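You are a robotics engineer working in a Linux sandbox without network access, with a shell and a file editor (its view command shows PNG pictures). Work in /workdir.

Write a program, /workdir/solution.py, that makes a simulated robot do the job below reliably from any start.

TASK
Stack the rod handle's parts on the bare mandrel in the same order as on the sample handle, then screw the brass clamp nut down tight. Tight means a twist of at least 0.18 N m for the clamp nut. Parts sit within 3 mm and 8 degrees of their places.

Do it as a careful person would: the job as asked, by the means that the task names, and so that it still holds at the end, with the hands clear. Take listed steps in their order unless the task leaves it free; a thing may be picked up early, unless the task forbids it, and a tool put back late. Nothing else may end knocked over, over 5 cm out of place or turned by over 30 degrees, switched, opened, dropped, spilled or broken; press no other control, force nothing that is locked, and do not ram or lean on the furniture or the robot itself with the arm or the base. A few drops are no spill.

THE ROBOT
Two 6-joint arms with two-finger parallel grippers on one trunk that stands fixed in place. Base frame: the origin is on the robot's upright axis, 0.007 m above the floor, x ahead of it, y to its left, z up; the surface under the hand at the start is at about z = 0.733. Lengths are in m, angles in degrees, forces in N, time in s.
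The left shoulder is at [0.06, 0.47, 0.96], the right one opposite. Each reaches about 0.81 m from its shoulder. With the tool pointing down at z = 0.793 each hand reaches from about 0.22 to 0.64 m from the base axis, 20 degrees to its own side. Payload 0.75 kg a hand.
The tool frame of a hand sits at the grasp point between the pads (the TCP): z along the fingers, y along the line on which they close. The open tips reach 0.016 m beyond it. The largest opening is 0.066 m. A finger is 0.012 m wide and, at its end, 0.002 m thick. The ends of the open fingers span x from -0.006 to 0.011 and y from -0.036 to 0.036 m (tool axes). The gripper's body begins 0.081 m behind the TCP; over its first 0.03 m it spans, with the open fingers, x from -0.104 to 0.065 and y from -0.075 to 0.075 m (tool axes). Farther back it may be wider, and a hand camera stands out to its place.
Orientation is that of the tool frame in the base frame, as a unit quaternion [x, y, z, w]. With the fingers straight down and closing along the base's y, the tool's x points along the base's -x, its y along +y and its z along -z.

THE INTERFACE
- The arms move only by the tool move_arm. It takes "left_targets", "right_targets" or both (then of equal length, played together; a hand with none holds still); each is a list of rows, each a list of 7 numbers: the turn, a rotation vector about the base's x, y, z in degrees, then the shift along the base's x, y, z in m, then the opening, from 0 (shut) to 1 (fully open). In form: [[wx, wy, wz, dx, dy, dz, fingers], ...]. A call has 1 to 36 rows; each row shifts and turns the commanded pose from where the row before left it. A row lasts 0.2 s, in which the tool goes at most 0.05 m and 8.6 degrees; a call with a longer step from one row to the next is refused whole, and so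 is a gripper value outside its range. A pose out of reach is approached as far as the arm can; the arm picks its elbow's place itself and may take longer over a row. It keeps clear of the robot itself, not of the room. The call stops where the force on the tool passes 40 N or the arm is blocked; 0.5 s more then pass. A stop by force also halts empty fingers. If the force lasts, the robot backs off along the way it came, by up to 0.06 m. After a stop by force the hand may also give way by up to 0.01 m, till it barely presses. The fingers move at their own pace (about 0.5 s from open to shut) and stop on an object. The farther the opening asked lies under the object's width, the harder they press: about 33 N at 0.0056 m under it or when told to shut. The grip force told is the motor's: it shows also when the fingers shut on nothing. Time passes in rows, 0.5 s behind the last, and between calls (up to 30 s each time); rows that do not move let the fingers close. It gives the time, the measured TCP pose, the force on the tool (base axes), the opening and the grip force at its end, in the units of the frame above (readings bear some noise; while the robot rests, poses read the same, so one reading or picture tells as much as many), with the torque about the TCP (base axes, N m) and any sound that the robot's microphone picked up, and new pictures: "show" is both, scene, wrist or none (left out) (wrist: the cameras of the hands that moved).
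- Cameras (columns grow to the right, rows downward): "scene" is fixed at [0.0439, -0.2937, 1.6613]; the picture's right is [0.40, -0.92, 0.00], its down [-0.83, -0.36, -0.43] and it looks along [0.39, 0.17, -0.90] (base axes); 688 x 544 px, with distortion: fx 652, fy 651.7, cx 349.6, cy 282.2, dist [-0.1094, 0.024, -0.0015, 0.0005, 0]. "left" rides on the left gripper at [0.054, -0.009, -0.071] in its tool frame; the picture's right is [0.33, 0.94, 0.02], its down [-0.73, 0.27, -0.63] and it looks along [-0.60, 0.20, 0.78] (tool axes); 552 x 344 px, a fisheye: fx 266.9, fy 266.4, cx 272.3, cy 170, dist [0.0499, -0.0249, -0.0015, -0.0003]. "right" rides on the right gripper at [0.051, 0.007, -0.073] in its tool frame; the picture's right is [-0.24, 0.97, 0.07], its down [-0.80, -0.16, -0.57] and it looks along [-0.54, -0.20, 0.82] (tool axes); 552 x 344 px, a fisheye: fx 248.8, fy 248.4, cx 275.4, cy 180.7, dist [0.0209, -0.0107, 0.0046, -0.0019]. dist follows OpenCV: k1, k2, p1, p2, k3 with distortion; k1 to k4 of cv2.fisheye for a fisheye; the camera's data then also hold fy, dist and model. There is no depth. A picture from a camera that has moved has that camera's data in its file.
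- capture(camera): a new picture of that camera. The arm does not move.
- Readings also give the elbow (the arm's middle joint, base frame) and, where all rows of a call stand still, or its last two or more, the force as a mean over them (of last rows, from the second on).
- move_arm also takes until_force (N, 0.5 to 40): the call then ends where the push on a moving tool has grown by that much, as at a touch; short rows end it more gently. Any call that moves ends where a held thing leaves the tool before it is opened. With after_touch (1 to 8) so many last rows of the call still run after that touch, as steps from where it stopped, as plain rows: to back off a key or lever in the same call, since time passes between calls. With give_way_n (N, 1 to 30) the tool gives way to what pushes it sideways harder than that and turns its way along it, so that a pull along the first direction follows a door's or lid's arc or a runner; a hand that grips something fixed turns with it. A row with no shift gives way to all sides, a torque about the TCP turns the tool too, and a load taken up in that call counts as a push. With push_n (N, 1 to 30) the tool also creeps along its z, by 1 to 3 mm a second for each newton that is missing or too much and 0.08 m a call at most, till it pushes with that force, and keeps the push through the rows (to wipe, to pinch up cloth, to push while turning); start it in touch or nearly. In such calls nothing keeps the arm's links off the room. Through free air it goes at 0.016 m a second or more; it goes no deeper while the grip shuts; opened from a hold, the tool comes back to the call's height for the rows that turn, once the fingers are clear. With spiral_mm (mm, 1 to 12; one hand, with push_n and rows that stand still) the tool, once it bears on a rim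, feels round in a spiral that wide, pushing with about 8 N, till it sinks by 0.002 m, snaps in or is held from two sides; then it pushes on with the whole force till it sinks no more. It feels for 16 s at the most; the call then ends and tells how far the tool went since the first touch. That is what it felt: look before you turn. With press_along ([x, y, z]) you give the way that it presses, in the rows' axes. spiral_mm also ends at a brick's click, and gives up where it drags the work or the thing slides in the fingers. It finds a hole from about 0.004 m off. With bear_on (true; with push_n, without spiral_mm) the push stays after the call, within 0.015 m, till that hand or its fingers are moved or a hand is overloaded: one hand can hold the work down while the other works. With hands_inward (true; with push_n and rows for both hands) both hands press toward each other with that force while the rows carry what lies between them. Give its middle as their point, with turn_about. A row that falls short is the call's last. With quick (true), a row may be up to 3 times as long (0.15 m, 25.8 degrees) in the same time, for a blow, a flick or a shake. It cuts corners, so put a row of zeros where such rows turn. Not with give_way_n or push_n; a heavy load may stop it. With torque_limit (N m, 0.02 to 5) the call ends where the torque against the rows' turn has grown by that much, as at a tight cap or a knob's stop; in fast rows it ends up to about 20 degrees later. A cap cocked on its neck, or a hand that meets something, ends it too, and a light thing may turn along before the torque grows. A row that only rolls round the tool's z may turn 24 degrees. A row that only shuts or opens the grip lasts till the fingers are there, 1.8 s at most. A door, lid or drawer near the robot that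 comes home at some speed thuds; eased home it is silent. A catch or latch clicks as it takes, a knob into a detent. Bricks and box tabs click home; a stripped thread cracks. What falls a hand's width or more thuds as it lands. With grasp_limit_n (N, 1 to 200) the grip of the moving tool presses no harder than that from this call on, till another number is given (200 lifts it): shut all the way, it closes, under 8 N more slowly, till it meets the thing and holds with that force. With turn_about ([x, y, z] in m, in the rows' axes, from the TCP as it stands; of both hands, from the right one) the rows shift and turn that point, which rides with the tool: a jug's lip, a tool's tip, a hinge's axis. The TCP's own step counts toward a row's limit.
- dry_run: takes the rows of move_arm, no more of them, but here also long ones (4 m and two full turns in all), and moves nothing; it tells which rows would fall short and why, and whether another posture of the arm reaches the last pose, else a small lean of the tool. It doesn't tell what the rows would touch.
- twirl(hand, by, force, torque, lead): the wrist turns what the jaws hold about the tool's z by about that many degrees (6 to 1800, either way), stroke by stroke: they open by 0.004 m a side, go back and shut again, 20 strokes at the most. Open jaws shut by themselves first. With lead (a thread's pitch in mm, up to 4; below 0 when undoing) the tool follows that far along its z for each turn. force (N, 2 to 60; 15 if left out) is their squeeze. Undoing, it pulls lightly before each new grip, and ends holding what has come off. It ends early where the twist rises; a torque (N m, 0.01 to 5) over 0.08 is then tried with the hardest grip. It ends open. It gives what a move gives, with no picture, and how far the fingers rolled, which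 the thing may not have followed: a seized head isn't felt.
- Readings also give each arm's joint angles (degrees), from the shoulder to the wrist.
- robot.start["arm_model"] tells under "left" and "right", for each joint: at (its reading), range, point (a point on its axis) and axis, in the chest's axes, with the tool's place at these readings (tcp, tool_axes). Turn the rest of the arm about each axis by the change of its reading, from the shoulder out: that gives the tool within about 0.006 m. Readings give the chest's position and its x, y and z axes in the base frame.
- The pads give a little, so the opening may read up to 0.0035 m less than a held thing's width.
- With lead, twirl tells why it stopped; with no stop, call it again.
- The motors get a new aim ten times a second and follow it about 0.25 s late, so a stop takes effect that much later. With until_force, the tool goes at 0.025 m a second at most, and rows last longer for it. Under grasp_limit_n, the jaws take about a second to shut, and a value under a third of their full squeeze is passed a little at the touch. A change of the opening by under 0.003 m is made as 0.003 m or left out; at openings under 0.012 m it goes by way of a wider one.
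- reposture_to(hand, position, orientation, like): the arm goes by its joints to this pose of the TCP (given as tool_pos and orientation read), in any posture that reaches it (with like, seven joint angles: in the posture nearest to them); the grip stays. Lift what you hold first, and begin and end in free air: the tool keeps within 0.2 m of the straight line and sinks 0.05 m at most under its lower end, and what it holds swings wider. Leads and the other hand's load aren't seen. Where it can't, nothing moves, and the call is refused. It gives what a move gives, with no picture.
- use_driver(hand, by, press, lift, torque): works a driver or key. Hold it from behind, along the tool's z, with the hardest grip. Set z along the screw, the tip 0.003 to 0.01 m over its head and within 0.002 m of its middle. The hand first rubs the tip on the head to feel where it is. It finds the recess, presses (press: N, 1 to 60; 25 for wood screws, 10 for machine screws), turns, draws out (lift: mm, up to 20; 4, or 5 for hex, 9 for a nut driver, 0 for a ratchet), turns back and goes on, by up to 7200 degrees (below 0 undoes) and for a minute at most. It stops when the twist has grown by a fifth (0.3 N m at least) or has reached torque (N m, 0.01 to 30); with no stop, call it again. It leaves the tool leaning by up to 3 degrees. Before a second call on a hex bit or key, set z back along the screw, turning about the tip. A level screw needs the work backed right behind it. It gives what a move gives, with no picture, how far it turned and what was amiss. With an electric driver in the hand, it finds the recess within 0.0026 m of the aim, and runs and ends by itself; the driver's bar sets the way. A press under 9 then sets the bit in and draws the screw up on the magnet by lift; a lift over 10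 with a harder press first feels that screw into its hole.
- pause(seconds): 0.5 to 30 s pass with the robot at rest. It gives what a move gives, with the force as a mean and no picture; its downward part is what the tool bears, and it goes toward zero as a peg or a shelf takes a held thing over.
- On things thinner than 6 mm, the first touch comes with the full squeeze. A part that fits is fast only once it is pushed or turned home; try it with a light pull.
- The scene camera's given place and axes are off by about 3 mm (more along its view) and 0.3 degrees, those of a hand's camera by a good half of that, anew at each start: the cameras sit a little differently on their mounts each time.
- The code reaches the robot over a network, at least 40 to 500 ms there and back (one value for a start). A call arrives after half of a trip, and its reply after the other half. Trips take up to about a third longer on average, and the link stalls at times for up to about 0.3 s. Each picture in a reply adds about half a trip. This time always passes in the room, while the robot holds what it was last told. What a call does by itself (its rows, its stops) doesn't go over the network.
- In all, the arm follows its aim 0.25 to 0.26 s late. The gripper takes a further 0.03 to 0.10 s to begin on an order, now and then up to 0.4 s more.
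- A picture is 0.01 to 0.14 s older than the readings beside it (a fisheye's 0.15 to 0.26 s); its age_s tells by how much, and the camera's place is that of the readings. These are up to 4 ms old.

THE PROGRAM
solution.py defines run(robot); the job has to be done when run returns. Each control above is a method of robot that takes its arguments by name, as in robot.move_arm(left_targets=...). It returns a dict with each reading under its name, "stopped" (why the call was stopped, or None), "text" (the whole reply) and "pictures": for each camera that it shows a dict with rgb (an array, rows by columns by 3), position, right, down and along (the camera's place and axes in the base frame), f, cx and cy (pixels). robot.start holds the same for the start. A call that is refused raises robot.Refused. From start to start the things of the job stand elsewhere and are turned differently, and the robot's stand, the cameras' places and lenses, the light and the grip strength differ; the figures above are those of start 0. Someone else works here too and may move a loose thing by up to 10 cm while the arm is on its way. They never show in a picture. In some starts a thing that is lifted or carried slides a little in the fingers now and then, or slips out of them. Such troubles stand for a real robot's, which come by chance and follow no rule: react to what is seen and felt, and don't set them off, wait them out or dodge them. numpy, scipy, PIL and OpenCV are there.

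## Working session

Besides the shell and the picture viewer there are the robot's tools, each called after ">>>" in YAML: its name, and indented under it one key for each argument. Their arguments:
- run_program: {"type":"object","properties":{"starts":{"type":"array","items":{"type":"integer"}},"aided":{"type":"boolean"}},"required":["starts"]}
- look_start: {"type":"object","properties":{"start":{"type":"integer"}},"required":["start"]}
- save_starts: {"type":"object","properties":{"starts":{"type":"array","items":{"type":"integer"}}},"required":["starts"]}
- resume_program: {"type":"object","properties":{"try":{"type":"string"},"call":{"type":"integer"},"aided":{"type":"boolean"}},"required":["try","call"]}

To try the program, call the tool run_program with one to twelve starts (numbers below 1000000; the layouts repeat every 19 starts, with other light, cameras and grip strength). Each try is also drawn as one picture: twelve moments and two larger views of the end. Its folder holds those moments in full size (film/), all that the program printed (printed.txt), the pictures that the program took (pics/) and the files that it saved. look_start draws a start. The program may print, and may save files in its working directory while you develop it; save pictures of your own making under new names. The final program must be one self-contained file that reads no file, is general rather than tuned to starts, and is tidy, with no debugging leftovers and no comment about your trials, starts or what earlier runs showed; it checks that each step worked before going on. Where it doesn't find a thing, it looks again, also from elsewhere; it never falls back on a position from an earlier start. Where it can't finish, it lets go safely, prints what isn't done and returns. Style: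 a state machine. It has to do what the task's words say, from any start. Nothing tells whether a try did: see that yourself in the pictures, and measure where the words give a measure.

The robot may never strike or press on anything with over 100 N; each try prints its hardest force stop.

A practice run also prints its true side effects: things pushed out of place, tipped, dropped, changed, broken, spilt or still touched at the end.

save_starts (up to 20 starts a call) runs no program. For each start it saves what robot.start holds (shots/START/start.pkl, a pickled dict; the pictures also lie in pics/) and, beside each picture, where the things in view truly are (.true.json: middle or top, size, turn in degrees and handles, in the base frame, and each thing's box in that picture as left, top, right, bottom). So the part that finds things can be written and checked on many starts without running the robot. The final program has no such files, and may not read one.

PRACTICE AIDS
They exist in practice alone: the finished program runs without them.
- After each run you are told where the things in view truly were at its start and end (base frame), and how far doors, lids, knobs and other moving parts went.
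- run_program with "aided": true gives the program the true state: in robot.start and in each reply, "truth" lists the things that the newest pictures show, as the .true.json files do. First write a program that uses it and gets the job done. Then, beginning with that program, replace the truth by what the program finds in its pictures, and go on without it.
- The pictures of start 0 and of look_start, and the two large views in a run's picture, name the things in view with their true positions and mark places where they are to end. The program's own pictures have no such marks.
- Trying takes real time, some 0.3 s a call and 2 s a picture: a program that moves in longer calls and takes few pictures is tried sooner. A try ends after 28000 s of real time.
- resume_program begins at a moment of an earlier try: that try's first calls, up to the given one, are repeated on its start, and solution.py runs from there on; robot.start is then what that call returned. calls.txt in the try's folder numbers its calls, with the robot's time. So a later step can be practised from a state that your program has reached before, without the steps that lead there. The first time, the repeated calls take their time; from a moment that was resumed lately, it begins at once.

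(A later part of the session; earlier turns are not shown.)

```bash
cd /workdir && cat head.py src/10_geometry.py src/28_arm.py
```

```text
from collections import Counter
from functools import cache, reduce
from itertools import product
from operator import itemgetter

import cv2
import numpy as np
from scipy.ndimage import distance_transform_edt
from scipy.spatial.transform import Rotation

# ---------------------------------------------------------------- geometry

UP = np.array([0.0, 0.0, 1.0])
DOWN = np.diag([-1.0, 1.0, -1.0])

first = itemgetter(0)


def unit(v):
    return v / np.linalg.norm(v, axis=-1, keepdims=True)


def rot(axis, angle):
    """Rotation matrices about one of the coordinate axes."""
    angle = np.asarray(angle, float)
    m = np.zeros(angle.shape + (3, 3))
    i, j = (axis + 1) % 3, (axis + 2) % 3
    m[..., axis, axis] = 1
    m[..., i, i] = m[..., j, j] = np.cos(angle)
    m[..., j, i] = np.sin(angle)
    m[..., i, j] = -np.sin(angle)
    return m


def turn(rotvec):
    return Rotation.from_rotvec(rotvec).as_matrix()


def rotvec(matrix):
    return Rotation.from_matrix(matrix).as_rotvec()


def towards(heading):
    """The level direction with this heading (degrees)."""
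    return rot(2, np.radians(heading))[..., 0]


def attitude(heading, tilt):
    """Tool axes with the fingers leaning from straight down towards `heading` (degrees)."""
    return rot(2, np.radians(heading)) @ rot(1, -np.radians(tilt)) @ DOWN


def way_of(axes, ahead):
    """The heading, within half a turn of `ahead`, and the tilt of these tool axes."""
    _, y, z = axes.T
    swing = (np.degrees(np.arctan2(-y[0], y[1])) - ahead + 180) % 360 - 180
    return np.array([ahead + swing, np.degrees(np.arcsin(np.cross(y, UP) @ z))])


def sideways(axis):
    """Two unit vectors square to `axis` and to each other."""
    return np.linalg.svd(axis[None])[2][1:]


def swing_onto(a, b):
    """The smallest rotation that takes the direction `a` to `b`."""
    return Rotation.align_vectors([b], [a])[0].as_matrix()


def at_height(xy, z):
    xy = np.asarray(xy, float)[..., :2]
    return np.concatenate([xy, np.broadcast_to(z, xy.shape[:-1])[..., None]], -1)


def apart(a, b):
    """Horizontal distance."""
    return np.linalg.norm(np.asarray(a)[..., :2] - np.asarray(b)[..., :2], axis=-1)


# ---------------------------------------------------------------- arms
# A hand's position is that of the point midway between its fingertips.

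SHOULDER = {"left": np.array([0.06, 0.47, 0.96]), "right": np.array([0.06, -0.47, 0.96])}
UPPER_ARM, FOREARM, HAND, ELBOW_SET = 0.30585, 0.3, 0.2157, np.radians(11.23)
TOOL_IN_WRIST = np.array([[0, 0, 1.0], [0, 1, 0], [-1, 0, 0]])
JOINT_PLAY = np.radians([0.28, 2.4, 0.8, 0.25, 0.4, 0.4])  # command travel that friction swallows
SAG = 0.006  # of a resting hand below its command
REACH = 0.596  # of the wrist from the shoulder, with the elbow still bent a little
WRIST_BEND = np.radians(118)
FINGERTIP = 0.016  # beyond the TCP
WIDEST = 0.066
VIEW_MARGIN = np.radians(10)  # between a thing that is looked at and the edge of the picture


def forward(side, q):
    """Hand position and tool axes for joint angles."""
    swing = rot(2, q[..., 0])
    upper = swing @ rot(1, q[..., 1] + ELBOW_SET)
    fore = swing @ rot(1, q[..., 1] + q[..., 2] - np.pi / 2)
    hand = fore @ rot(0, q[..., 3]) @ rot(1, q[..., 4]) @ rot(0, q[..., 5])
    pos = SHOULDER[side] + UPPER_ARM * upper[..., 2] + FOREARM * fore[..., 0] + HAND * hand[..., 0]
    return pos, hand @ TOOL_IN_WRIST


def inverse(side, pos, axes):
    """Elbow-up joint angles for hand poses."""
    wrist = pos - HAND * axes[..., 2] - SHOULDER[side]
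    swing = np.arctan2(wrist[..., 1], wrist[..., 0])
    cos_bend = ((wrist**2).sum(-1) - UPPER_ARM**2 - FOREARM**2) / (2 * UPPER_ARM * FOREARM)
    bend = np.arccos(np.clip(cos_bend, -1, 1))
    lean = np.arctan2(np.hypot(wrist[..., 0], wrist[..., 1]), wrist[..., 2])
    lean = lean - np.arctan2(FOREARM * np.sin(bend), UPPER_ARM + FOREARM * np.cos(bend))
    fore = rot(2, swing) @ rot(1, lean + bend - np.pi / 2)
    m = np.swapaxes(fore, -1, -2) @ axes @ TOOL_IN_WRIST.T
    return np.stack([swing, lean - ELBOW_SET, bend + ELBOW_SET,
                     np.arctan2(m[..., 1, 0], -m[..., 2, 0]),
                     np.arccos(np.clip(m[..., 0, 0], -1, 1)),
                     np.arctan2(m[..., 0, 1], m[..., 0, 2])], -1)


def stretch(side, pos, axes):
    """The wrist's distance from the shoulder."""
    return np.linalg.norm(pos - HAND * axes[..., 2] - SHOULDER[side], axis=-1)


def within_reach(side, pos, axes):
    """The tool axes, leaned outwards as far as it takes for the arm to reach `pos` and the wrist to bend."""
    out = pos - SHOULDER[side]
    far, pivot = np.linalg.norm(out), unit(np.cross(axes[:, 2], out))
    allowed = np.arccos(np.clip((far**2 + HAND**2 - REACH**2) / (2 * far * HAND), -1, 1))
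    axes = turn(pivot * max(np.arccos(axes[:, 2] @ out / far) - allowed, 0)) @ axes
    while inverse(side, pos, axes)[4] > WRIST_BEND:
        axes = turn(pivot * 0.005) @ axes
    return axes


def swung(side, pos, axes, rise):
    """A pose raised by turning the shoulder alone, which needs no more reach."""
    q = inverse(side, pos, axes)
    q[1] -= rise / apart(pos, SHOULDER[side])
    return forward(side, q)


def bearing(side, pos):
    return np.degrees(np.arctan2(*(pos - SHOULDER[side])[1::-1]))


class Setback(Exception):
    """A step did not work."""


class Halted(Setback):
    """The robot ended a move early."""


class Arm:
    """One arm: follows its commanded pose and allows for the friction in its joints."""

    def __init__(self, robot, side):
        self.robot, self.side = robot, side
        self.read(robot.start)
        self.aim, self.aim_axes = self.pos + FINGERTIP * (DOWN - self.axes)[:, 2] + SAG * UP, DOWN
        camera = View(robot.start["pictures"][side])
        brim = camera.data["cy"] / camera.data["fy"] - VIEW_MARGIN
        self.eye, self.inward = [camera.pos - self.pos, camera.axes @ [0, np.cos(brim), np.sin(brim)]] @ self.axes
        self.way = np.zeros(2)  # heading and tilt
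        self.level = np.eye(3)  # turns directions as they are read into true ones
        self.middle = 0.0  # the tool y at which the camera sees the jaws meet
        self.opening = WIDEST
        self.slack = np.zeros(6)
        self.lag, self.halted = None, False

    @property
    def holding(self):
        return self.opening == 0 and self.width > 0.004

    def read(self, reply):
        side = self.side
        self.reply = reply
        self.axes = Rotation.from_quat(reply[f"{side}_orientation"]).as_matrix()
        self.pos = np.array(reply[f"{side}_tool_pos"]) + FINGERTIP * self.axes[:, 2]
        self.width = reply[f"{side}_grip_width"]
        self.push = reply.get(f"{side}_mean force", reply[f"{side}_force"])[2]
        self.twist = -self.axes[:, 2] @ reply[f"{side}_moment"]
        mirror = np.array([-1, 1, 1, -1, 1, -1]) if side == "left" else 1
        self.q = np.radians(np.delete(reply[f"{side}_joint angles"], 2)) * mirror

    def view(self):
        return View(self.reply["pictures"][self.side]).swing(self.level, self.pos)

    def stand_back(self, pos, way, point):
        """How far the hand has to stand back from `pos` for its camera to have `point` well in view."""
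        eye, inward = [self.eye, self.inward] @ attitude(*way).T
        return max((pos + eye - point) @ inward / (towards(way[0]) @ inward), 0)

    def relevel(self, view, upright, *points):
        """Learn that what `view` shows as `upright` is plumb. Corrects the view and returns the corrected points."""
        rotation = swing_onto(upright, UP)
        self.level = rotation @ self.level
        view.swing(rotation, self.pos)
        return [self.pos + rotation @ (point - self.pos) for point in points]

    def posed(self, pos, way):
        """The axes to command at `pos` for a true heading and tilt."""
        return within_reach(self.side, pos, self.level.T @ attitude(*way))

    def trace(self, poses):
        """The commanded poses, one for each row, that lead through `poses`."""
        pos, axes, out = self.aim, self.aim_axes, []
        for goal, goal_axes, step in poses:
            spin = rotvec(goal_axes @ axes.T)
            n = int(max(1, np.ceil(np.linalg.norm(goal - pos) / step), np.ceil(np.degrees(np.linalg.norm(spin)) / 8)))
            out += [(pos + (goal - pos) * k / n, turn(spin * k / n) @ axes) for k in range(1, n + 1)]
            pos, axes = goal, goal_axes
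        return out

    def foresee(self, rows):
        """Where the hand will come to rest after these rows, and the slack left in each joint."""
        aims = inverse(self.side, np.array([self.aim] + [r[0] for r in rows]),
                       np.array([self.aim_axes] + [r[1] for r in rows]))
        slack = self.slack
        for change in np.diff(aims, axis=0):
            slack = np.clip(slack + change, -JOINT_PLAY / 2, JOINT_PLAY / 2)
        q = self.q + aims[-1] - aims[0] - (slack - self.slack)
        return self.pos + forward(self.side, q)[0] - forward(self.side, self.q)[0], slack

    def play(self, rows, look=False, rest=2, **options):
        """Send rows to the robot, followed by `rest` rows in which the arm settles."""
        self.slack = self.foresee(rows)[1]
        rows = rows + [rows[-1]] * rest
        while rows:
            batch, rows = rows[:36], rows[36:]
            targets = [np.r_[np.degrees(rotvec(axes @ last_axes.T)), pos - last - FINGERTIP * (axes - last_axes)[:, 2], self.opening / WIDEST].tolist()
                       for (last, last_axes), (pos, axes) in zip([(self.aim, self.aim_axes), *batch], batch)]
            shown = {"show": "wrist"} if look and not rows else {}
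            self.read(self.robot.move_arm(**{f"{self.side}_targets": targets}, **shown, **options))
            self.aim, self.aim_axes = batch[-1]
            if self.reply["stopped"] or "out of reach" in self.reply["text"]:
                self.aim, self.aim_axes, self.slack, self.halted = self.pos, self.axes, np.zeros(6), True
                self.way = way_of(self.level @ self.axes, bearing(self.side, self.pos))
                raise Halted(self.reply["stopped"] or "out of reach")

    def regain_aim(self):
        """In the parking place the joints always lag alike. That tells where the commanded pose is, if rows were left out."""
        if self.lag is not None:
            aim, axes = forward(self.side, self.q + self.slack + self.lag)
            note("   regain", self.halted, round(np.linalg.norm(aim - self.aim) * 1000, 1))
            if self.halted or np.linalg.norm(aim - self.aim) > 0.012:
                self.aim, self.aim_axes = aim, axes
        self.lag, self.halted = inverse(self.side, self.aim, self.aim_axes) - self.q - self.slack, False

    def go(self, goal, axes=None, via=(), **options):
        """Move so that the reading, not merely the command, ends at `goal` and `axes`."""
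        axes = self.aim_axes if axes is None else axes @ self.axes.T @ self.aim_axes
        via = [(self.aim + point - self.pos, axes, 0.025) for point in via]
        aim = self.aim + goal - self.pos
        for _ in range(16):
            rows = self.trace([*via, (aim, axes, 0.02)])
            miss = goal - self.foresee(rows)[0]
            if np.linalg.norm(miss) < 3e-5:
                break
            aim = aim + np.clip(0.8 * miss, -0.004, 0.004)
        self.play(rows, **options)

    def travel(self, goal, way, ceiling, then=(), **options):
        """Rise to `ceiling`, cross over while turning to `way`, and come down on `goal`."""
        start, end = at_height(self.aim, max(ceiling, self.aim[2])), at_height(goal, max(ceiling, goal[2]))
        corners = [np.append(self.aim, self.way), np.append(start, self.way), np.append(end, way), np.append(goal, way)]
        poses = []
        for a, b in zip(corners, corners[1:]):
            count = int(np.ceil(max(np.linalg.norm((b - a)[:3]) / 0.04, np.linalg.norm((b - a)[3:]) / 7)))
            poses += [(p[:3], self.posed(p[:3], p[3:]), 0.045) for p in np.linspace(a, b, count + 1)[1:]]
        self.way = np.array(way, float)
        self.play(self.trace([*poses, *then] or [(self.aim, self.aim_axes, 1)]), **options)

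    def lift(self, height, **options):
        """Rise straight up. The shoulder takes up its play first, or the wrist would sweep the fingers sideways."""
        play = (self.slack[1] + JOINT_PLAY[1] / 2) * apart(self.aim, SHOULDER[self.side])
        pos, axes = swung(self.side, self.aim, self.aim_axes, play)
        steps = [pos + z * UP for z in np.linspace(0, height, 4)]
        self.play(self.trace([(p, within_reach(self.side, p, axes), 0.03) for p in steps]), **options)

    def press(self, level, strain=0.03, step=0.002):
        """Feel the way straight down to `level`. Returns whether something stopped the hand."""
        lowest, free, lost = self.pos[2], min(self.push, 5), 0.0
        while self.pos[2] > level:
            self.play([swung(self.side, self.aim, self.aim_axes, -step) if lost else (self.aim - step * UP, self.aim_axes)], rest=1)
            lost = lost + step if self.pos[2] > lowest - 0.001 else 0.0
            if lost >= strain or self.push > max(free, 3) + (4 if lost else 8):
                return True
            if not lost:
                lowest, free = self.pos[2], min(self.push, free + 1)
        return False

    def shrug(self, rise, **options):
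        self.play([swung(self.side, self.aim, self.aim_axes, rise)], **options)

    def sink(self, level, strain=0.03):
        """Like `press`, but ease off from what stops the hand, and take a picture."""
        stopped = self.press(level, strain)
        self.shrug(0.007 * stopped, look=True)
        return stopped

    def roll(self, to, step=20, **options):
        """Turn the last joint alone, to `to` degrees."""
        angle = to - np.degrees(inverse(self.side, self.aim, self.aim_axes)[5])
        steps = np.linspace(0, np.radians(angle), int(abs(angle) // step) + 2)[1:]
        self.play([(self.aim, self.aim_axes @ rot(2, part)) for part in steps], **options)

    def half_turn(self, to, **options):
        """Roll half a turn. Where other joints stir with it, the commanded axis lies elsewhere than thought."""
        before = self.q
        self.roll(to, **options)
        tcp = self.aim - FINGERTIP * self.aim_axes[:, 2]
        leaned = self.aim_axes @ turn(1e-4 * np.eye(3))
        q = inverse(self.side, tcp + FINGERTIP * leaned[..., 2], leaned)
        lean = np.linalg.lstsq((q[:2] - q[2])[:, 2:5].T / 1e-4, (self.q - before)[2:5], rcond=None)[0]
        self.aim_axes = self.aim_axes @ turn([*lean / 2, 0])
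        self.aim = tcp + FINGERTIP * self.aim_axes[:, 2]
        note("   sync", np.degrees(lean / 2), np.degrees(self.q - before)[:5])

    def sidle(self, shift=(0, 0), twist=0.0, **options):
        """Shift the TCP sideways and turn it clockwise about the vertical, with shoulder and elbow at rest."""
        joints = [0, 3, 4, 5]
        pos, axes = forward(self.side, self.q + 1e-4 * np.eye(7, 6)[joints + [6]])
        tcp, spin = pos - FINGERTIP * axes[..., 2], rotvec(axes[:4] @ axes[4].T) @ self.level.T
        slopes = np.c_[(tcp[:4] - tcp[4])[:, :2], -spin[:, 2], spin @ at_height(self.pos - SHOULDER[self.side], 0.0)] / 1e-4
        change = np.linalg.solve(slopes.T, [*shift[:2], np.radians(twist), 0])
        play = (np.sign(change) * JOINT_PLAY[joints] / 2 - self.slack[joints]) * (abs(change) > JOINT_PLAY[joints] / 4)
        q = inverse(self.side, self.aim, self.aim_axes)
        q[joints] += change + 0.6 * play
        self.play(self.trace([(*forward(self.side, q), 0.005)]), **options)

    def settle(self, level):
        """Creep up or down till the hand is near this height."""
        for _ in range(22):
            if abs(level - self.pos[2]) < 0.0016:
                break
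            self.shrug(0.003 * np.sign(level - self.pos[2]), rest=0)

    def stay(self, **options):
        self.play([(self.aim, self.aim_axes)], **options)

    def grip(self, opening, **options):
        self.opening = float(opening)
        self.stay(**options)

    def bear_down(self, push):
        """Creep down till the hand feels this push from below."""
        for _ in range(12):
            if self.push < push:
                note("   bear", self.push)
                self.shrug(-0.003, rest=0)

    def let_go(self, opening):
        """Open the fingers once they no longer pull upwards."""
        if self.holding:
            self.bear_down(-2.5)
        self.grip(opening, rest=0)
```

```bash
cd /workdir && sed -n 1,330p src/40_job.py
```

```text
# ---------------------------------------------------------------- the job

PARK = {"left": np.array([0.24, 0.54, 1.06]), "right": np.array([0.24, -0.54, 1.06])}
TABLE = 0.738  # its height till it has been measured
READY, HOVER = 0.012, 0.05  # heights over the mandrel's tip: to feel down from, and to look from
ROOM_TO_GRIP = 0.016
TILTS = 0, 10, 20, 30, -10, -20, -30
LEEWAY = 5  # degrees by which a part may be threaded with more tilt than is needed
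# Ways to take a fallen part, from those that can turn it farthest: heading towards its top (1) or its foot (-1), and tilt.
RIGHTING = (1, -32), (1, -22), (-1, 34), (1, 0), (-1, 20), (1, 20), (-1, 0)
LOOKOUTS = [(x, side * y) for side in (1, -1) for x, y in ((0.24, 0.14), (0.42, 0.12), (0.36, 0.27), (0.22, 0.33))]
SAMPLE_VIEWS = (0.19, 0.095, 25), (0.17, 0.085, 29), (0.18, 0.075, 25), (0.16, 0.1, 32)  # height, distance, tilt
NUT_OPENING = 0.046
TIGHT = 0.18  # N m
FAINTEST = 0.1  # score of a sighting
ROUNDS = (0.45, 0.001), (0.45, -0.008), (0.27, 0.008), (FAINTEST, 0.008)  # of seeking a part: the least score, and the least gap for the hand
PATIENCE = 45  # setbacks


def crossing(origins, points):
    """The point nearest to the lines from `origins` through `points`."""
    across = np.array([np.eye(3) - np.outer(d, d) for d in unit(np.array(points) - origins)])
    return np.linalg.solve(across.sum(0), np.einsum("nij,nj->i", across, origins))


class Allowance:
    """Learns from hits and misses how far to aim off the tip."""

    def __init__(self):
        self.offsets = grid(np.zeros(3), 0.004, 0.00025)
        self.belief = self.learnt = self.bell([0.0003, 0], [0.001, 0.0006])

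    def bell(self, middle, spread):
        return np.exp(-0.5 * (((self.offsets[..., :2] - middle[:2]) / spread) ** 2).sum(-1))

    def best(self):
        return self.offsets.reshape(-1, 3)[cv2.GaussianBlur(self.belief, (0, 0), 3).argmax()]

    def renew(self):
        """Forget the misses of an earlier grip, and allow that the new one may be far off."""
        self.belief = self.learnt / self.learnt.max() + 0.02 * self.bell([0, 0], [0.0022, 0.0009])

    def learn(self, offset, hit):
        chance = 0.6 * self.bell(offset, 0.0011)
        self.belief = self.belief * (chance if hit else 1 - chance)
        if hit:
            self.learnt = cv2.GaussianBlur(self.belief, (0, 0), 1.5)


class Job:
    """A state machine: each state is a method that returns the next state."""

    def __init__(self, robot):
        self.robot = robot
        self.arms = {side: Arm(robot, side) for side in SHOULDER}
        self.table, self.scale = TABLE, 0.955
        self.order, self.stacked, self.kind = [], [], "stand"  # the kind is that of the wanted thing
        self.sightings, self.misses = [], []  # (score, kind, foot) of parts seen; places where the wanted one was not
        self.things, self.round = [], 0  # the sightings taken for true; the round of seeking the wanted part
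        self.grasp_way, self.tried = (0, 0), []  # how the wanted part is reached for; the places and ways that were in vain
        self.upset, self.axis = False, UP  # whether the wanted part may have fallen over, and how it has been seen to lie
        self.moved = False  # whether the wanted part has been stood somewhere for the working hand
        self.hand, self.setbacks, self.tight = self.arms["left"], 0, False
        self.sample = self.stand = self.tip = None
        self.allowance, self.seated, self.nut_start = Allowance(), False, 0.0

    @property
    def ceiling(self):
        return self.table + 0.33

    @property
    def sure(self):
        """The score that a sighting needs to be reached for."""
        return ROUNDS[self.round][0]

    def size(self, kind):
        z, r = outline(kind, self.scale)
        return z[-1], r.max()

    def park(self, arm):
        if np.linalg.norm(arm.aim - PARK[arm.side]) > 0.03:
            arm.travel(PARK[arm.side], (0, 0), self.ceiling, rest=0)
            arm.regain_aim()

    def take_turn(self, arm, opening=WIDEST):
        """Make this arm the one at work, with the other out of its way."""
        if arm is not self.hand:
            self.park(self.hand)
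        self.hand, arm.opening = arm, opening

    def look(self, arm, around):
        """The hand camera's newest picture, its colours balanced on the table that it shows nearest to `around`."""
        view, cells = arm.view(), self.room.cells
        far = apart(cells, around) + 0.1 * (self.room.elbow_room == 0) + (view.pick(view.rgb, view.project(cells)).max(-1) == 0)
        view.balance(cells[far < np.sort(far, None)[1500]])
        return view, Edges(view, self.scale)

    # ------------------------------------------------------------ looking over the table

    def stack_height(self, parts):
        return STACK_BASE * self.scale + sum(self.size(kind)[0] for kind in parts)

    def fixtures(self):
        """The stand and the sample as upright cylinders: (foot, radius, height)."""
        cylinders = [(self.stand, 0.05, 0.021), (self.stand, 0.016, self.stack_height(self.stacked)), (self.stand, 0.007, 0.245),
                     (self.sample, 0.046, 0.021), (self.sample, 0.018, 0.245)]
        return [cylinder for cylinder in cylinders if cylinder[0] is not None]

    def unbarred(self, kind, feet):
        """Those of `feet` where this kind of thing has not been looked for in vain."""
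        for missed, foot in self.misses:
            feet = feet[apart(feet, foot) >= 0.04 * (missed == kind)]
        return feet

    def spot_stand(self, view, feet):
        edges, options = Edges(view, self.scale), []
        for score, foot in view.search("stand", self.unbarred("stand", feet[::2, ::2]), self.scale, 0.15):
            foot, _, agree = edges.fit("stand", foot, UP, lean=1e-3, spreads=(4, 3, 2, 2, 1, 1))
            options.append((score + agree - abs(foot[2] - self.table) / 0.2, agree, foot))
        merit, agree, foot = max(options, key=first, default=(0, 0, None))
        if merit > 0.5:
            self.stand = view.sighted(foot, self.table)
            if view is self.scene and not self.order and agree > 0.6:
                self.scale *= (view.pos[2] - self.table) / (view.pos[2] - foot[2])

    def spot_sample(self, view, feet, least=0.45):
        for _, self.sample in view.search("sample", self.unbarred("sample", feet[::2, ::2]), self.scale, least):
            return True
        return False

    def spot_parts(self, view, feet, kinds):
        """Sightings (score, kind, foot) in a view, merged with the earlier ones whose place is not shown empty."""
        taken = np.zeros_like(view.bare)
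        for cylinder in self.fixtures():
            view.cover(taken, *cylinder)

        def within(mask, kind, foot):
            return view.pick(mask, view.project(foot + outline(kind, self.scale)[0][[0, -1]].mean() * UP)) > 0

        found = [(score, kind, foot) for kind in kinds for score, foot in view.search(kind, feet, self.scale, FAINTEST if kind == self.kind else 0.15)
                 if kind in BYSTANDERS or not within(taken, kind, foot)]
        for seat in [foot for _, kind, foot in found if kind == "reel seat"][:1]:  # its black top looks like a butt ring
            top = view.sighted(seat + 0.052 * UP, self.table + 0.007)
            found = [(score * (0.62 if kind == "butt ring" and apart(foot, top) < 0.012 else 1), kind, foot) for score, kind, foot in found]
        earlier = [(0.97 * score, kind, foot) for score, kind, foot in self.sightings
                   if kind in kinds and not (view is self.scene and within(view.bare, kind, foot))]
        pool, merged = found + earlier if view is self.scene else earlier + found, []
        for _, kind, foot in pool:
            same = [other for other in pool if other[1] == kind and apart(other[2], foot) < 0.02]
            if same[0][2] is foot:
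                merged.append((max(map(first, same)), kind, foot))
        return merged

    def spot_newcomer(self, view, feet):
        """Take what newly hides the table between the parked arms for the wanted part, however it lies."""
        hidden = view.pick(np.float32(self.scene.field > view.bare), view.project(feet + 0.012 * UP)) * (abs(feet[..., 1]) < 0.37)
        hidden = cv2.GaussianBlur(hidden * (1 - view.share("table", feet[..., None, :] + 0.012 * UP)), (0, 0), 6)
        note("   fallen", feet.reshape(-1, 3)[hidden.argmax()] * 1000, round(hidden.max(), 2))
        if hidden.max() > 0.15:
            self.sightings.append((0.6 + hidden.max() / 2, self.kind, feet.reshape(-1, 3)[hidden.argmax()]))

    def take_stock(self, view, feet):
        """Note what a view shows among `feet`, and decide anew which thing stands where."""
        if view is self.scene or self.stand is None:
            self.spot_stand(view, feet)
        if view is self.scene or self.sample is None:
            self.spot_sample(view, feet)
        unseen = Counter([*STOCK, NUT, *BYSTANDERS]) - Counter(self.stacked)
        self.sightings, self.things = self.spot_parts(view, feet, unseen), []
        missed = {kind for kind, _ in self.misses} & set(self.order[len(self.stacked):][:1])
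        for score, kind, foot in sorted(self.sightings, key=lambda sighting: -sighting[0] * (1 + (sighting[1] in missed))):
            barred = [f for _, _, f in self.things] + [f for k, f in self.misses if k == kind]
            if unseen[kind] and score > min(0.25, self.sure + (kind != self.kind)) and all(apart(foot, f) > 0.02 for f in barred):
                unseen[kind] -= 1
                self.things.append((score, kind, foot))
        cylinders = self.fixtures() + [(foot, *self.size(kind)[::-1]) for _, kind, foot in self.things if kind in LOOSE]
        for _, kind, foot in self.things:
            cylinders += [(foot + [x, y, 0], radius, height) for x, y, radius, height in np.array(BYSTANDERS.get(kind, ())) / 1000]
        self.room = Room(self.scene, self.table, [(*foot[:2], radius, self.table + height) for foot, radius, height in cylinders])

    def places(self, kind):
        things = self.things + [(1, "stand", self.stand), (1, "sample", self.sample)]
        return [foot for score, seen, foot in things if seen == kind and foot is not None and score > self.sure and abs(foot[1]) < 0.42]

    def survey(self):
        """Move both arms aside and look the table over."""
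        for arm in self.arms.values():
            self.park(arm)
        view, feet = View(self.robot.capture(camera="scene")["pictures"]["scene"]), grid(BENCH + self.table * UP, BENCH_REACH, 0.002)
        view.balance(grid(BENCH + self.table * UP, (0.15, 0.25), 0.01))
        if self.kind in LOOSE and (self.upset or self.moved or self.tried):
            self.spot_newcomer(view, feet)
        self.scene, self.axis = view, UP
        self.take_stock(view, feet)
        for kind in ("stand", "sample"):
            if not self.places(kind):
                self.kind = kind
                return self.search
        if self.tip is None or apart(self.tip, self.stand + self.stand_to_tip) > 0.012:
            if not self.stacked:
                return self.inspect_mandrel
            self.tip, self.soles = self.stand + self.stand_to_tip, self.soles[:1]
            self.way = self.posture(self.tip)
        if NUT in self.stacked:
            return self.reach_nut
        return self.choose if self.order else self.read_sample

    def register(self, view):
        """Shift a hand camera's view so that it agrees with the known places of things."""
        errors = [known - foot for _, kind, known in self.things if kind in LOOSE
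                  for _, foot in view.search(kind, grid(known, 0.046, 0.002), self.scale, 0.5)[:1]]
        view.pos = view.pos + np.median(errors or [0], 0)
        return view

    def search(self):
        """Look for the wanted thing with the hand cameras. Failing that, try the old places again, and then faint sightings."""
        last = [foot[:2] for kind, foot in self.misses if kind == self.kind][-1:]
        for x, y in sorted(LOOKOUTS, key=lambda lookout: sum(apart(lookout, foot) for foot in last)):
            arm, spot = self.arms["left" if y > 0 else "right"], np.array([x, y, self.table])
            self.take_turn(arm)
            arm.travel(at_height(spot, self.ceiling), (bearing(arm.side, spot), 0), self.ceiling, look=True)
            middle = spot + 0.08 * unit(at_height(spot - SHOULDER[arm.side], 0.0))
            middle[:2] = np.clip(middle[:2], BENCH[:2] - BENCH_REACH + 0.2, BENCH[:2] + BENCH_REACH - 0.2)
            self.take_stock(self.register(self.look(arm, middle)[0]), grid(middle, 0.2, 0.002))
            note("search", x, y, [(round(s, 2), f[:2] * 1000) for s, k, f in self.things if k == self.kind])
            if self.places(self.kind):
                return self.choose if self.kind in LOOSE else self.survey
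        if self.kind in LOOSE:
            self.round, self.upset = (self.round + 1) % len(ROUNDS), True
        if self.round < 2 or self.kind not in LOOSE:
            self.misses = []
        raise Setback(f"the {self.kind} is not in sight")

    def read_sample(self):
        """Look at the sample handle from the side, till two views agree on the order of its parts."""
        readings = []
        for height, short, tilt in SAMPLE_VIEWS:
            level = self.sample + height * UP
            _, _, *way, arm = max(((*self.room.grasp(arm.side, level, WIDEST, [tilt], short), arm) for arm in self.arms.values()), key=first)
            self.take_turn(arm)
            arm.travel(level - short * towards(way[0]), way, self.ceiling, look=True)
            view = self.look(arm, self.sample)[0]
            if not self.spot_sample(view, grid(self.sample, 0.05, 0.002), 0.3):
                continue
            score, order = read_handle(view, self.sample, self.scale)
            note("sample", self.sample * 1000, round(score, 2), order == ORDER[:-1] or order)
            if score > 0.4:
                if order in readings:
                    self.order, self.misses = order + [NUT], []
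                    return self.survey
                readings.append(order)
        if not readings:
            self.misses.append(("sample", self.sample))
            self.sample = None
        raise Setback("the sample is hard to read")

    # ------------------------------------------------------------ the mandrel

    def posture(self, tip):
        """The most upright way in which the working hand can reach the tip with its elbow well bent."""
        side = self.worker.side
        ways = [(bearing(side, tip), tilt) for tilt in range(45)]
        return next((way for way in ways if stretch(side, tip + READY * UP, self.plumb.T @ attitude(*way)) < 0.585), ways[-1])

    def hover(self, contact, axes, height=HOVER):
        """Swing the working hand down to `height` over the pose of contact, and take a picture."""
        arm = self.worker
        low = contact + 0.02 * UP
        high, there = (swung(arm.side, p, within_reach(arm.side, p, axes), rise)
                       for p, rise in ((low + 0.008 * UP, height + 0.02), (low, height - 0.02)))
        poses = [(*high, 0.03), (*there, 0.025)]
        if apart(arm.pos, contact) < 0.03:
            arm.play(arm.trace([(*swung(arm.side, arm.aim, arm.aim_axes, 0.06), 0.015), *poses]), look=True)
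        else:
            arm.travel(high[0], self.way, self.ceiling, poses, look=True)

    def find_foot(self, view, edges, near, reach=0.05):
        """Where the stand's foot is in a hand camera's view, or None."""
        for _, foot in view.search("stand", grid(at_height(near, self.table), reach, 0.003), self.scale, 0.15)[:1]:
            foot, _, agree = edges.fit("stand", foot, UP, lean=0.01)
            if agree > 0.35:
                return foot
        return None

    @staticmethod
    def fit_tip(edges, near, reach, kind="tip"):
        """The tip's place, within `reach` of `near` and at its height."""
        _, tip = edges.slide(kind, near, UP, grid(np.zeros(3), reach, 0.0003))
        return edges.fit(kind, tip, UP, lean=1e-4, rise=1e-5, spreads=(1, 1, 0.8))[0]

    def overlook(self, tip):
        """Hover with the hand upright, and so far short of the tip that its camera has the whole stand in view."""
        arm, (heading, tilt) = self.worker, self.way
        back = max(arm.stand_back(tip + HOVER * UP, (heading, 4), at_height(tip, self.table)), HAND * np.sin(np.radians(tilt)))
        self.hover(tip - back * towards(heading), self.plumb.T @ attitude(heading, 0))

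    def sweep(self, tip):
        """Look at the mandrel from the hand's place and from each side of it: the places, the views and their edges."""
        arm, looks = self.worker, []
        for swing in (0, -3, 6):
            if swing:
                spin = rot(2, np.radians(swing))
                arm.play(arm.trace([(SHOULDER[arm.side] + spin @ (arm.aim - SHOULDER[arm.side]), spin @ arm.aim_axes, 0.025)]), look=True)
            looks.append((arm.pos, *self.look(arm, tip)))
        return zip(*looks)

    def agree_on_tip(self, all_edges, guesses, reach):
        """The tip in each of several pictures, where it lies about equally far off its guess in all of them."""
        shifts = grid(np.zeros(3), reach, 0.0005)
        votes = sum(cv2.dilate(edges.score("rod", guess, UP, shifts.reshape(-1, 3)).reshape(shifts.shape[:2]), np.ones((7, 7)))
                    for edges, guess in zip(all_edges, guesses))
        shift = shifts.reshape(-1, 3)[cv2.blur(votes, (3, 3)).argmax()]
        note("   votes", shift * 1000, round(votes.max() / 3, 2))
        return np.array([self.fit_tip(edges, guess + shift, 0.003, "rod") for edges, guess in zip(all_edges, guesses)])

    def inspect_mandrel(self):
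        """Find the tip and the true vertical by looking at the whole mandrel from three places."""
        tip = self.stand + MANDREL * self.scale * UP
        arm = self.worker = min(self.arms.values(), key=lambda a: apart(SHOULDER[a.side], tip))
        self.take_turn(arm)
        self.tip, self.plumb = None, arm.level
        self.way = self.posture(tip)
        self.overlook(tip)
        hands, views, all_edges = self.sweep(tip)
        feet = [self.find_foot(view, edges, tip) for view, edges in zip(views, all_edges)]
        if any(foot is None for foot in feet):
            self.misses.append(("stand", self.stand))
            self.stand = None
```

```bash
cd /workdir && sed -n 331,620p src/40_job.py
```

```text
            raise Setback("the stand is not where it was")
        tips = self.agree_on_tip(all_edges, feet + MANDREL * self.scale * UP, 0.028)
        seen, level = np.array([[view.pos for view in views], tips, feet]) - hands, np.eye(3)
        for _ in range(3):
            eyes, tips, feet = hands + seen @ level.T
            tip = crossing(eyes, tips)
            self.table = tip[2] - MANDREL * self.scale
            feet = eyes + (feet - eyes) * (self.table - eyes[:, 2:]) / (feet - eyes)[:, 2:]
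            level = swing_onto(unit(tip - feet.mean(0)), UP) @ level
        self.tip, self.plumb = tip, level @ arm.level
        arm.level = self.plumb
        self.weigh_table_height()
        self.way = self.posture(self.tip)
        note("tip", self.tip * 1000, "scale", round(self.scale, 3), "table", round(self.table, 4), np.degrees(rotvec(arm.level)), np.round(self.way), (tips - self.tip).ravel() * 1000, round(apart(hands[0], tip), 3))
        return self.rehearse

    def weigh_table_height(self):
        """Weigh the table's height under the tip against the usual one, and that at which the scene camera sees the stand there."""
        sight = self.stand - self.scene.pos
        slope, miss = sight[:2] / sight[2], (self.tip - self.scene.sighted(self.stand, self.table))[:2]
        self.table += (slope @ miss + 0.7 * (TABLE - self.table)) / (1.7 + slope @ slope)

    def rehearse(self):
        """Go down to the tip with empty fingers, to learn how far the hand strays from its readings on that way."""
        arm, axes = self.worker, self.plumb.T @ attitude(*self.way)
        tip, self.tip = self.tip, None
        self.hover(tip, axes)
        _, views, all_edges = self.sweep(tip)
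        seen = crossing(np.array([view.pos for view in views]), self.agree_on_tip(all_edges, [tip] * 3, 0.009))
        note("   again", (seen - tip) * 1000)
        if np.linalg.norm(seen - tip) > 0.025:
            raise Setback("the tip is not where it was")
        self.hover(seen, axes)
        view, edges = self.look(arm, seen)
        tip = self.fit_tip(edges, seen, 0.003, "rod")
        foot, end = self.find_foot(view, edges, tip, 0.012), self.fit_tip(edges, tip, 0.0006)
        self.rod = end - (at_height(end, self.table) if foot is None else view.sighted(foot, self.table))
        self.clarity = edges.score("tip", end, UP, np.zeros((1, 3)))[0]
        self.stand = self.scene.sighted(self.stand, self.table)
        self.stand_to_tip = tip - self.stand
        self.soles = []  # how far below the fingertips held parts were felt to end
        arm.go(tip + READY * UP, axes)
        arm.go(tip + 0.002 * UP, look=True)
        self.tip, self.stray = tip, self.fit_tip(Edges(arm.view(), self.scale), tip, 0.0018, "rod") - tip
        note("rehearse", self.tip * 1000, "rod", self.rod * 1000, "stray", self.stray * 1000, foot is None, round(self.clarity, 2))
        return self.survey

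    # ------------------------------------------------------------ picking a part

    @property
    def endwise(self):
        """Whether the wanted part is taken by its ends."""
        return abs(attitude(*self.grasp_way)[:, 1] @ self.axis) > 0.7

    def opening_for(self, endwise):
        height, radius = self.size(self.kind)
        return min((height if endwise else 2 * radius) + ROOM_TO_GRIP, WIDEST)

    @property
    def opening(self):
        return self.opening_for(self.endwise)

    def choose(self):
        """Decide which part comes next and how to take it: straight to the mandrel, or to a better spot first."""
        self.kind, worker = self.order[len(self.stacked)], self.worker
        feet, tilts = self.places(self.kind), [self.way[1], self.way[1] + LEEWAY * self.moved]
        if not feet:
            return self.search
        options = [(*self.room.grasp(worker.side, foot, self.opening, tilts, tried=self.tried), worker, foot) for foot in feet]
        if max(map(first, options)) < (-0.008 if self.moved else 0.002):
            for tilt, arm, foot in product(TILTS, self.arms.values(), feet):
                merit, *rest = self.room.grasp(arm.side, foot, self.opening, [tilt], tried=self.tried)
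                merit -= 0.006 + 1.5e-4 * abs(tilt)
                if merit > max(map(first, options)):
                    merit += min(self.room.free_spot(arm.side, worker.side, self.opening, tilt, self.way[1])[0] - 0.025, 0)
                    options.append((merit, *rest, arm, foot))
        self.take_best(options)
        self.target = self.chosen
        return self.examine if self.upset else self.approach

    def take_best(self, options):
        least = ROUNDS[self.round][1]
        merit, gap, *self.grasp_way, arm, self.chosen = max(options, key=lambda option: option[0] - 0.1 * (option[1] < least))
        note(self.kind, arm.side, self.chosen[:2] * 1000, np.round(self.grasp_way), round((merit + 0.5) % 1 - 0.5, 3), round(gap, 3))
        if merit < -0.5 or gap < least:
            self.misses.append((self.kind, self.chosen))
            raise Setback(f"the {self.kind} cannot be reached safely")
        self.take_turn(arm, self.opening)

    def to_foot(self, axis):
        """The way from the table under the wanted part to its foot, when it rests with this axis."""
        height, radius = self.size(self.kind)
        return (height / 2 if abs(axis[2]) > 0.7 else radius) * UP - height / 2 * axis

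    def lying(self, heading):
        """The axis of the wanted part when it lies on its side with its top this way."""
        z, r = outline(self.kind, self.scale)
        return unit(unit(at_height(heading, 0.0)) + (r[-1] - r[0]) / z[-1] * UP)

    def find_fallen(self, arm, near, reach, axes):
        """Look for the wanted part resting with about one of these axes, and note its axis. Returns the view and its place."""
        view, edges = self.look(arm, near)
        shifts, fits = grid(np.zeros(3), reach, 0.001), []
        poses = [(*edges.slide(self.kind, near + self.to_foot(axis), axis, shifts), axis) for axis in axes]
        for _, foot, axis in sorted(poses, key=lambda pose: pose[0] + (abs(pose[2][2]) > 0.99))[-8:]:
            foot, lean, agree = edges.fit(self.kind, *edges.follow(self.kind, foot, axis, 0.003)[:2], lean=0.1)
            merit = agree + edges.score(self.kind, foot, lean, np.zeros((1, 3)))[0] + 0.05 * (axis is UP)
            fits.append((merit, agree, foot - self.to_foot(lean), axis if abs(axis[2]) > 0.99 else self.lying(lean)))
        _, agree, place, axis = max(fits, key=first)
        note("   lies", (place - arm.pos) * 1000, round((place[2] - self.table) * 1000), axis * 100, round(agree, 2), np.round([fit[0] for fit in fits], 2).tolist())
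        clear = view.share("table", place + circle(24) * np.hypot(*self.size(self.kind)) * 1.3)
        note("   clear", round(clear, 2))
        if not self.convincing(agree - 0.1) or clear < 0.4 or abs(place[2] - self.table) > 0.03:
            raise self.missed()
        self.axis = axis
        return view, place

    def go_over_part(self):
        """Come down to look at the wanted part, standing back from it as far as the camera needs and the room allows."""
        arm, way = self.hand, self.grasp_way
        over = self.target + max(0.12 * np.cos(np.radians(way[1])) ** 2, 0.08) * UP
        places = np.linspace(over, over - arm.stand_back(over, way, self.target) * towards(way[0]), 8)
        gaps = self.room.safety(arm.side, places, attitude(*way), arm.opening, self.target)[0]
        arm.travel(places[np.logical_and.accumulate(gaps >= min(gaps[0], 0.012))][-1], way, self.ceiling, look=True)

    def close_in(self, point, height):
        """Come down to `height` over this point of the table and look, unless it is another place, with no room."""
        arm = self.hand
        gap = self.room.safety(arm.side, at_height(point, self.table + height), attitude(*arm.way), arm.opening, self.chosen)[0]
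        note("   close in", round(apart(point, self.chosen), 3), round(gap, 3))
        if apart(point, self.chosen) > 0.03 and gap < -0.004:
            raise self.missed()
        arm.go(point + height * UP, look=True)

    def examine(self):
        """See whether a part that may have fallen over stands, lies on its side or is upside down."""
        axes = [UP, *self.lying(circle(24))] + [-UP] * (self.kind in SHINY)
        self.go_over_part()
        place = self.find_fallen(self.hand, self.target, 0.035, axes)[1]
        self.close_in(place, self.size(self.kind)[0] + 0.04)
        place = self.find_fallen(self.hand, place, 0.016, axes)[1]
        self.target = at_height(place, self.table)
        return self.approach if self.axis is UP else self.choose_righting

    def choose_righting(self):
        """Decide how to take the fallen part, so that it can be stood up again. A plain part may stand on either end.

        One that lies against something is first carried off by its ends.
        """
        options = []
        for arm, (rank, (sign, tilt)), end in product(self.arms.values(), enumerate(RIGHTING), (1,) if self.kind in SHINY else (1, -1)):
            merit, *rest = self.room.grasp(arm.side, self.target, self.opening_for(False), [tilt], tried=self.tried, along=end * sign * self.axis)
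            options.append((merit - 0.007 * rank, *rest, arm, self.chosen))
        for arm, sign in product(self.arms.values(), (1, -1) if abs(self.axis[2]) < 0.7 else ()):
            merit, *rest = self.room.grasp(arm.side, self.target, self.opening_for(True), TILTS, tried=self.tried, along=sign * np.cross(UP, self.axis))
            options.append((merit - 0.035, *rest, arm, self.chosen))
        self.take_best(options)
        return self.approach

    def grasp_point(self, arm, place):
        """Where the fingertips go so that the fingers lie across the part's middle."""
        middle = self.to_foot(self.axis) + self.size(self.kind)[0] / 2 * self.axis
        return place + rot(2, np.radians(arm.way[0])) @ [min(middle[2], 0.02) * np.tan(np.radians(arm.way[1])), -arm.middle, 0]

    def missed(self):
        self.misses.append((self.kind, self.chosen))
        return Setback(f"the {self.kind} is not where it was")

    def convincing(self, agree):
        """Whether this share of fitting edges is enough for the wanted part."""
        return agree > (0.38 if self.kind in SHINY else 0.52)

    def mistaken(self, view, foot):
        """Whether another kind of part, at the distance at which it looks as wide, explains the picture clearly better."""
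        z, r = outline(self.kind, self.scale)
        sight, merit = (foot + z[-1] * UP - view.pos) / (r[-1] + r.max()), {}
        for kind in LOOSE:
            z, r = outline(kind, self.scale)
            foot = view.pos + sight * (r[-1] + r.max()) - z[-1] * UP
            merit[kind] = view.likeness(kind, foot[None], self.scale)[0] * np.exp(-((foot[2] - self.table) / 0.025) ** 2)
        note("      kinds", {k[:4]: round(float(v), 2) for k, v in merit.items() if v > 0.2})
        return max(merit.values()) > max(merit[self.kind], 0.15) + 0.22

    def identify(self, arm, near, reach, rise):
        """Look for the wanted part near `near` and within `rise` of the table. Returns the view, its place and the seeming vertical."""
        if self.axis is not UP:
            return *self.find_fallen(arm, near, reach, rot(2, np.radians([-15, 0, 15])) @ self.axis), UP
        view, edges = self.look(arm, near)
        found = view.search(self.kind, grid(near, reach, 0.002), self.scale, 0.1)
        for _, foot in sorted(found, key=lambda f: apart(f[1], near) - 0.05 * f[0]) + [(0, near)]:
            foot, axis, agree = edges.follow(self.kind, foot, UP, 0.008)
            like = view.likeness(self.kind, foot[None], self.scale)[0]
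            note("   part", (foot - arm.pos) * 1000, "dz", round((foot[2] - self.table) * 1000), np.degrees(axis[:2]), round(agree, 2), round(like, 2))
            there = apart(view.sighted(foot, near[2]), near) < reach + 0.01 and abs(foot[2] - self.table) < rise
            if there and self.convincing(agree - 0.07) and agree + like > 0.8 and not self.mistaken(view, foot):
                return view, foot, axis
        raise self.missed()

    def approach(self):
        """Come down over the part in steps, looking at it from each."""
        arm, height = self.hand, self.size(self.kind)[0]
        self.tried.append((self.target, self.grasp_way))
        self.go_over_part()
        far = self.identify(arm, self.target, 0.034, 0.027)
        before = arm.pos
        self.close_in(self.grasp_point(arm, far[1]), height + 0.025)
        view, foot, axis = self.identify(arm, far[1], 0.012, 0.017)
        moved = before - arm.pos
        upright = swing_onto(unit(moved), unit(moved + foot - far[0].sighted(far[1], foot[2]))) @ UP
        self.target, = arm.relevel(view, unit(upright * moved[2] + 4 * axis * height), foot)
        goal = self.grasp_point(arm, self.target) + 0.012 * UP
        arm.go(goal, arm.posed(goal, arm.way), via=[at_height(goal, arm.pos[2] - 0.008)])
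        return self.grasp

    def grasp(self):
        """Set the open fingertips on the table on both sides of the part, and close them."""
        arm, to_foot = self.hand, self.to_foot(self.axis)
        self.upset = True
        for attempt in range(5):
            if attempt:
                arm.settle(arm.pos[2] + 0.004)
                arm.sidle(0.85 * (self.grasp_point(arm, self.target) - arm.pos))
            touched = arm.sink(self.target[2] - 0.015)
            view, table = arm.view(), arm.pos[2] - 0.006 * np.sin(np.radians(abs(arm.way[1])))
            foot, _, agree = Edges(view, self.scale).follow(self.kind, at_height(self.target, table) + to_foot, self.axis, 0.008)
            note("   touch", touched, round((table - self.target[2]) * 1000, 1), (foot - to_foot - self.target) * 1000, round(agree, 2))
            if not (touched and self.convincing(agree)) or np.ptp([foot[2] - to_foot[2], table, self.target[2]]) > 0.013:
                raise Setback(f"the fingers do not get round the {self.kind}")
            self.target = view.sighted(foot, table + to_foot[2]) - to_foot
            off = (self.grasp_point(arm, self.target) - arm.pos) @ rot(2, np.radians(arm.way[0]))
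            note("      off", off * 1000, round(arm.push, 1))
            if abs(off[0]) < 0.0025 and abs(off[1]) < 0.004:
                break
        arm.grip(0.0, look=True, grasp_limit_n=15 if self.kind == "butt ring" else 60)
        axes = arm.level @ arm.axes
        self.held = (foot - arm.pos) @ axes, self.axis @ axes
        self.held[0][1] = arm.middle - self.endwise * self.held[1][1] * self.size(self.kind)[0] / 2
        if not self.find_held(arm):
            arm.grip(self.opening)
            raise Setback(f"the {self.kind} was not caught")
        if self.axis is UP:
            foot = arm.view().sighted(arm.pos + axes @ self.held[0], arm.pos[2])
            self.seat = (foot - arm.pos) @ axes  # its foot, taken as level with the fingertips
            arm.middle = self.seat[1]
        self.tried, self.sightings = [], [sighting for sighting in self.sightings if apart(sighting[2], self.chosen) > 0.02]
        arm.lift(0.075, rest=0)
        return self.thread if self.axis is UP and arm is self.worker and 0 <= arm.way[1] - self.way[1] <= LEEWAY else self.put_down

    def find_held(self, arm):
        """Measure anew how the part sits between the fingers. Returns whether it is there."""
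        z, r = outline(self.kind, self.scale)
        widths = z[-1] if self.endwise else 2 * (r.max() if self.axis is UP else r)
        if np.min(abs(arm.width + 0.002 - widths)) > 0.005:
            note("   width", arm.width)
            return False
        axes, edges = arm.level @ arm.axes, Edges(arm.view(), self.scale)
        foot, axis, agree = edges.follow(self.kind, arm.pos + axes @ self.held[0], axes @ self.held[1], 0.004)
        self.held = (foot - arm.pos) @ axes, axis @ axes
        note("   held", self.held[0] * 1000, np.degrees(axis[:2]), round(agree, 2), arm.width)
        return self.convincing(agree)

    def off_centre(self):
        """How far the held part's axis lies from the middle of the pads."""
        return abs((self.seat + self.held[1] * min(self.size(self.kind)[0] / 2, 0.02))[0])

    def put_down(self):
        """Stand the held part, as upright as the hand can get it, on a free spot where it can be taken the way it needs to be."""
        arm, height = self.hand, self.size(self.kind)[0]
        tilt = arm.way[1] if self.endwise else np.degrees(np.arctan2(*-self.held[1][::2]))
        if self.kind not in SHINY:  # either end will do
            tilt = (tilt + 80) % 180 - 80
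        taker, taker_tilt = (self.worker, self.way[1]) if abs(tilt) < 100 else (arm, -32)
        _, spot, way = self.room.free_spot(arm.side, taker.side, self.opening, np.clip(tilt, -32, 52), taker_tilt, 0.05 if self.axis is UP else 0.11)
        note("   put down", spot[:2] * 1000, np.round(way), round(tilt))
        arm.travel(spot + 0.06 * UP, way, self.ceiling)
        arm.go(spot + (0.02 if self.axis is UP else 0.045) * UP)
        if not arm.sink(min(spot[2], self.target[2]) - 0.03):
            self.room.elbow_room[apart(self.room.cells, spot) < 0.08] = 0
            raise Setback(f"there is no table under the {self.kind}")
        arm.grip(self.opening)
        arm.lift(height + 0.02, rest=0)
        self.setbacks += self.moved
        self.moved, self.upset = True, self.axis is not UP
        self.misses = [miss for miss in self.misses if apart(miss[1], spot) > 0.045]
        return self.survey

    # ------------------------------------------------------------ threading a part on

    @property
    def sole(self):
```

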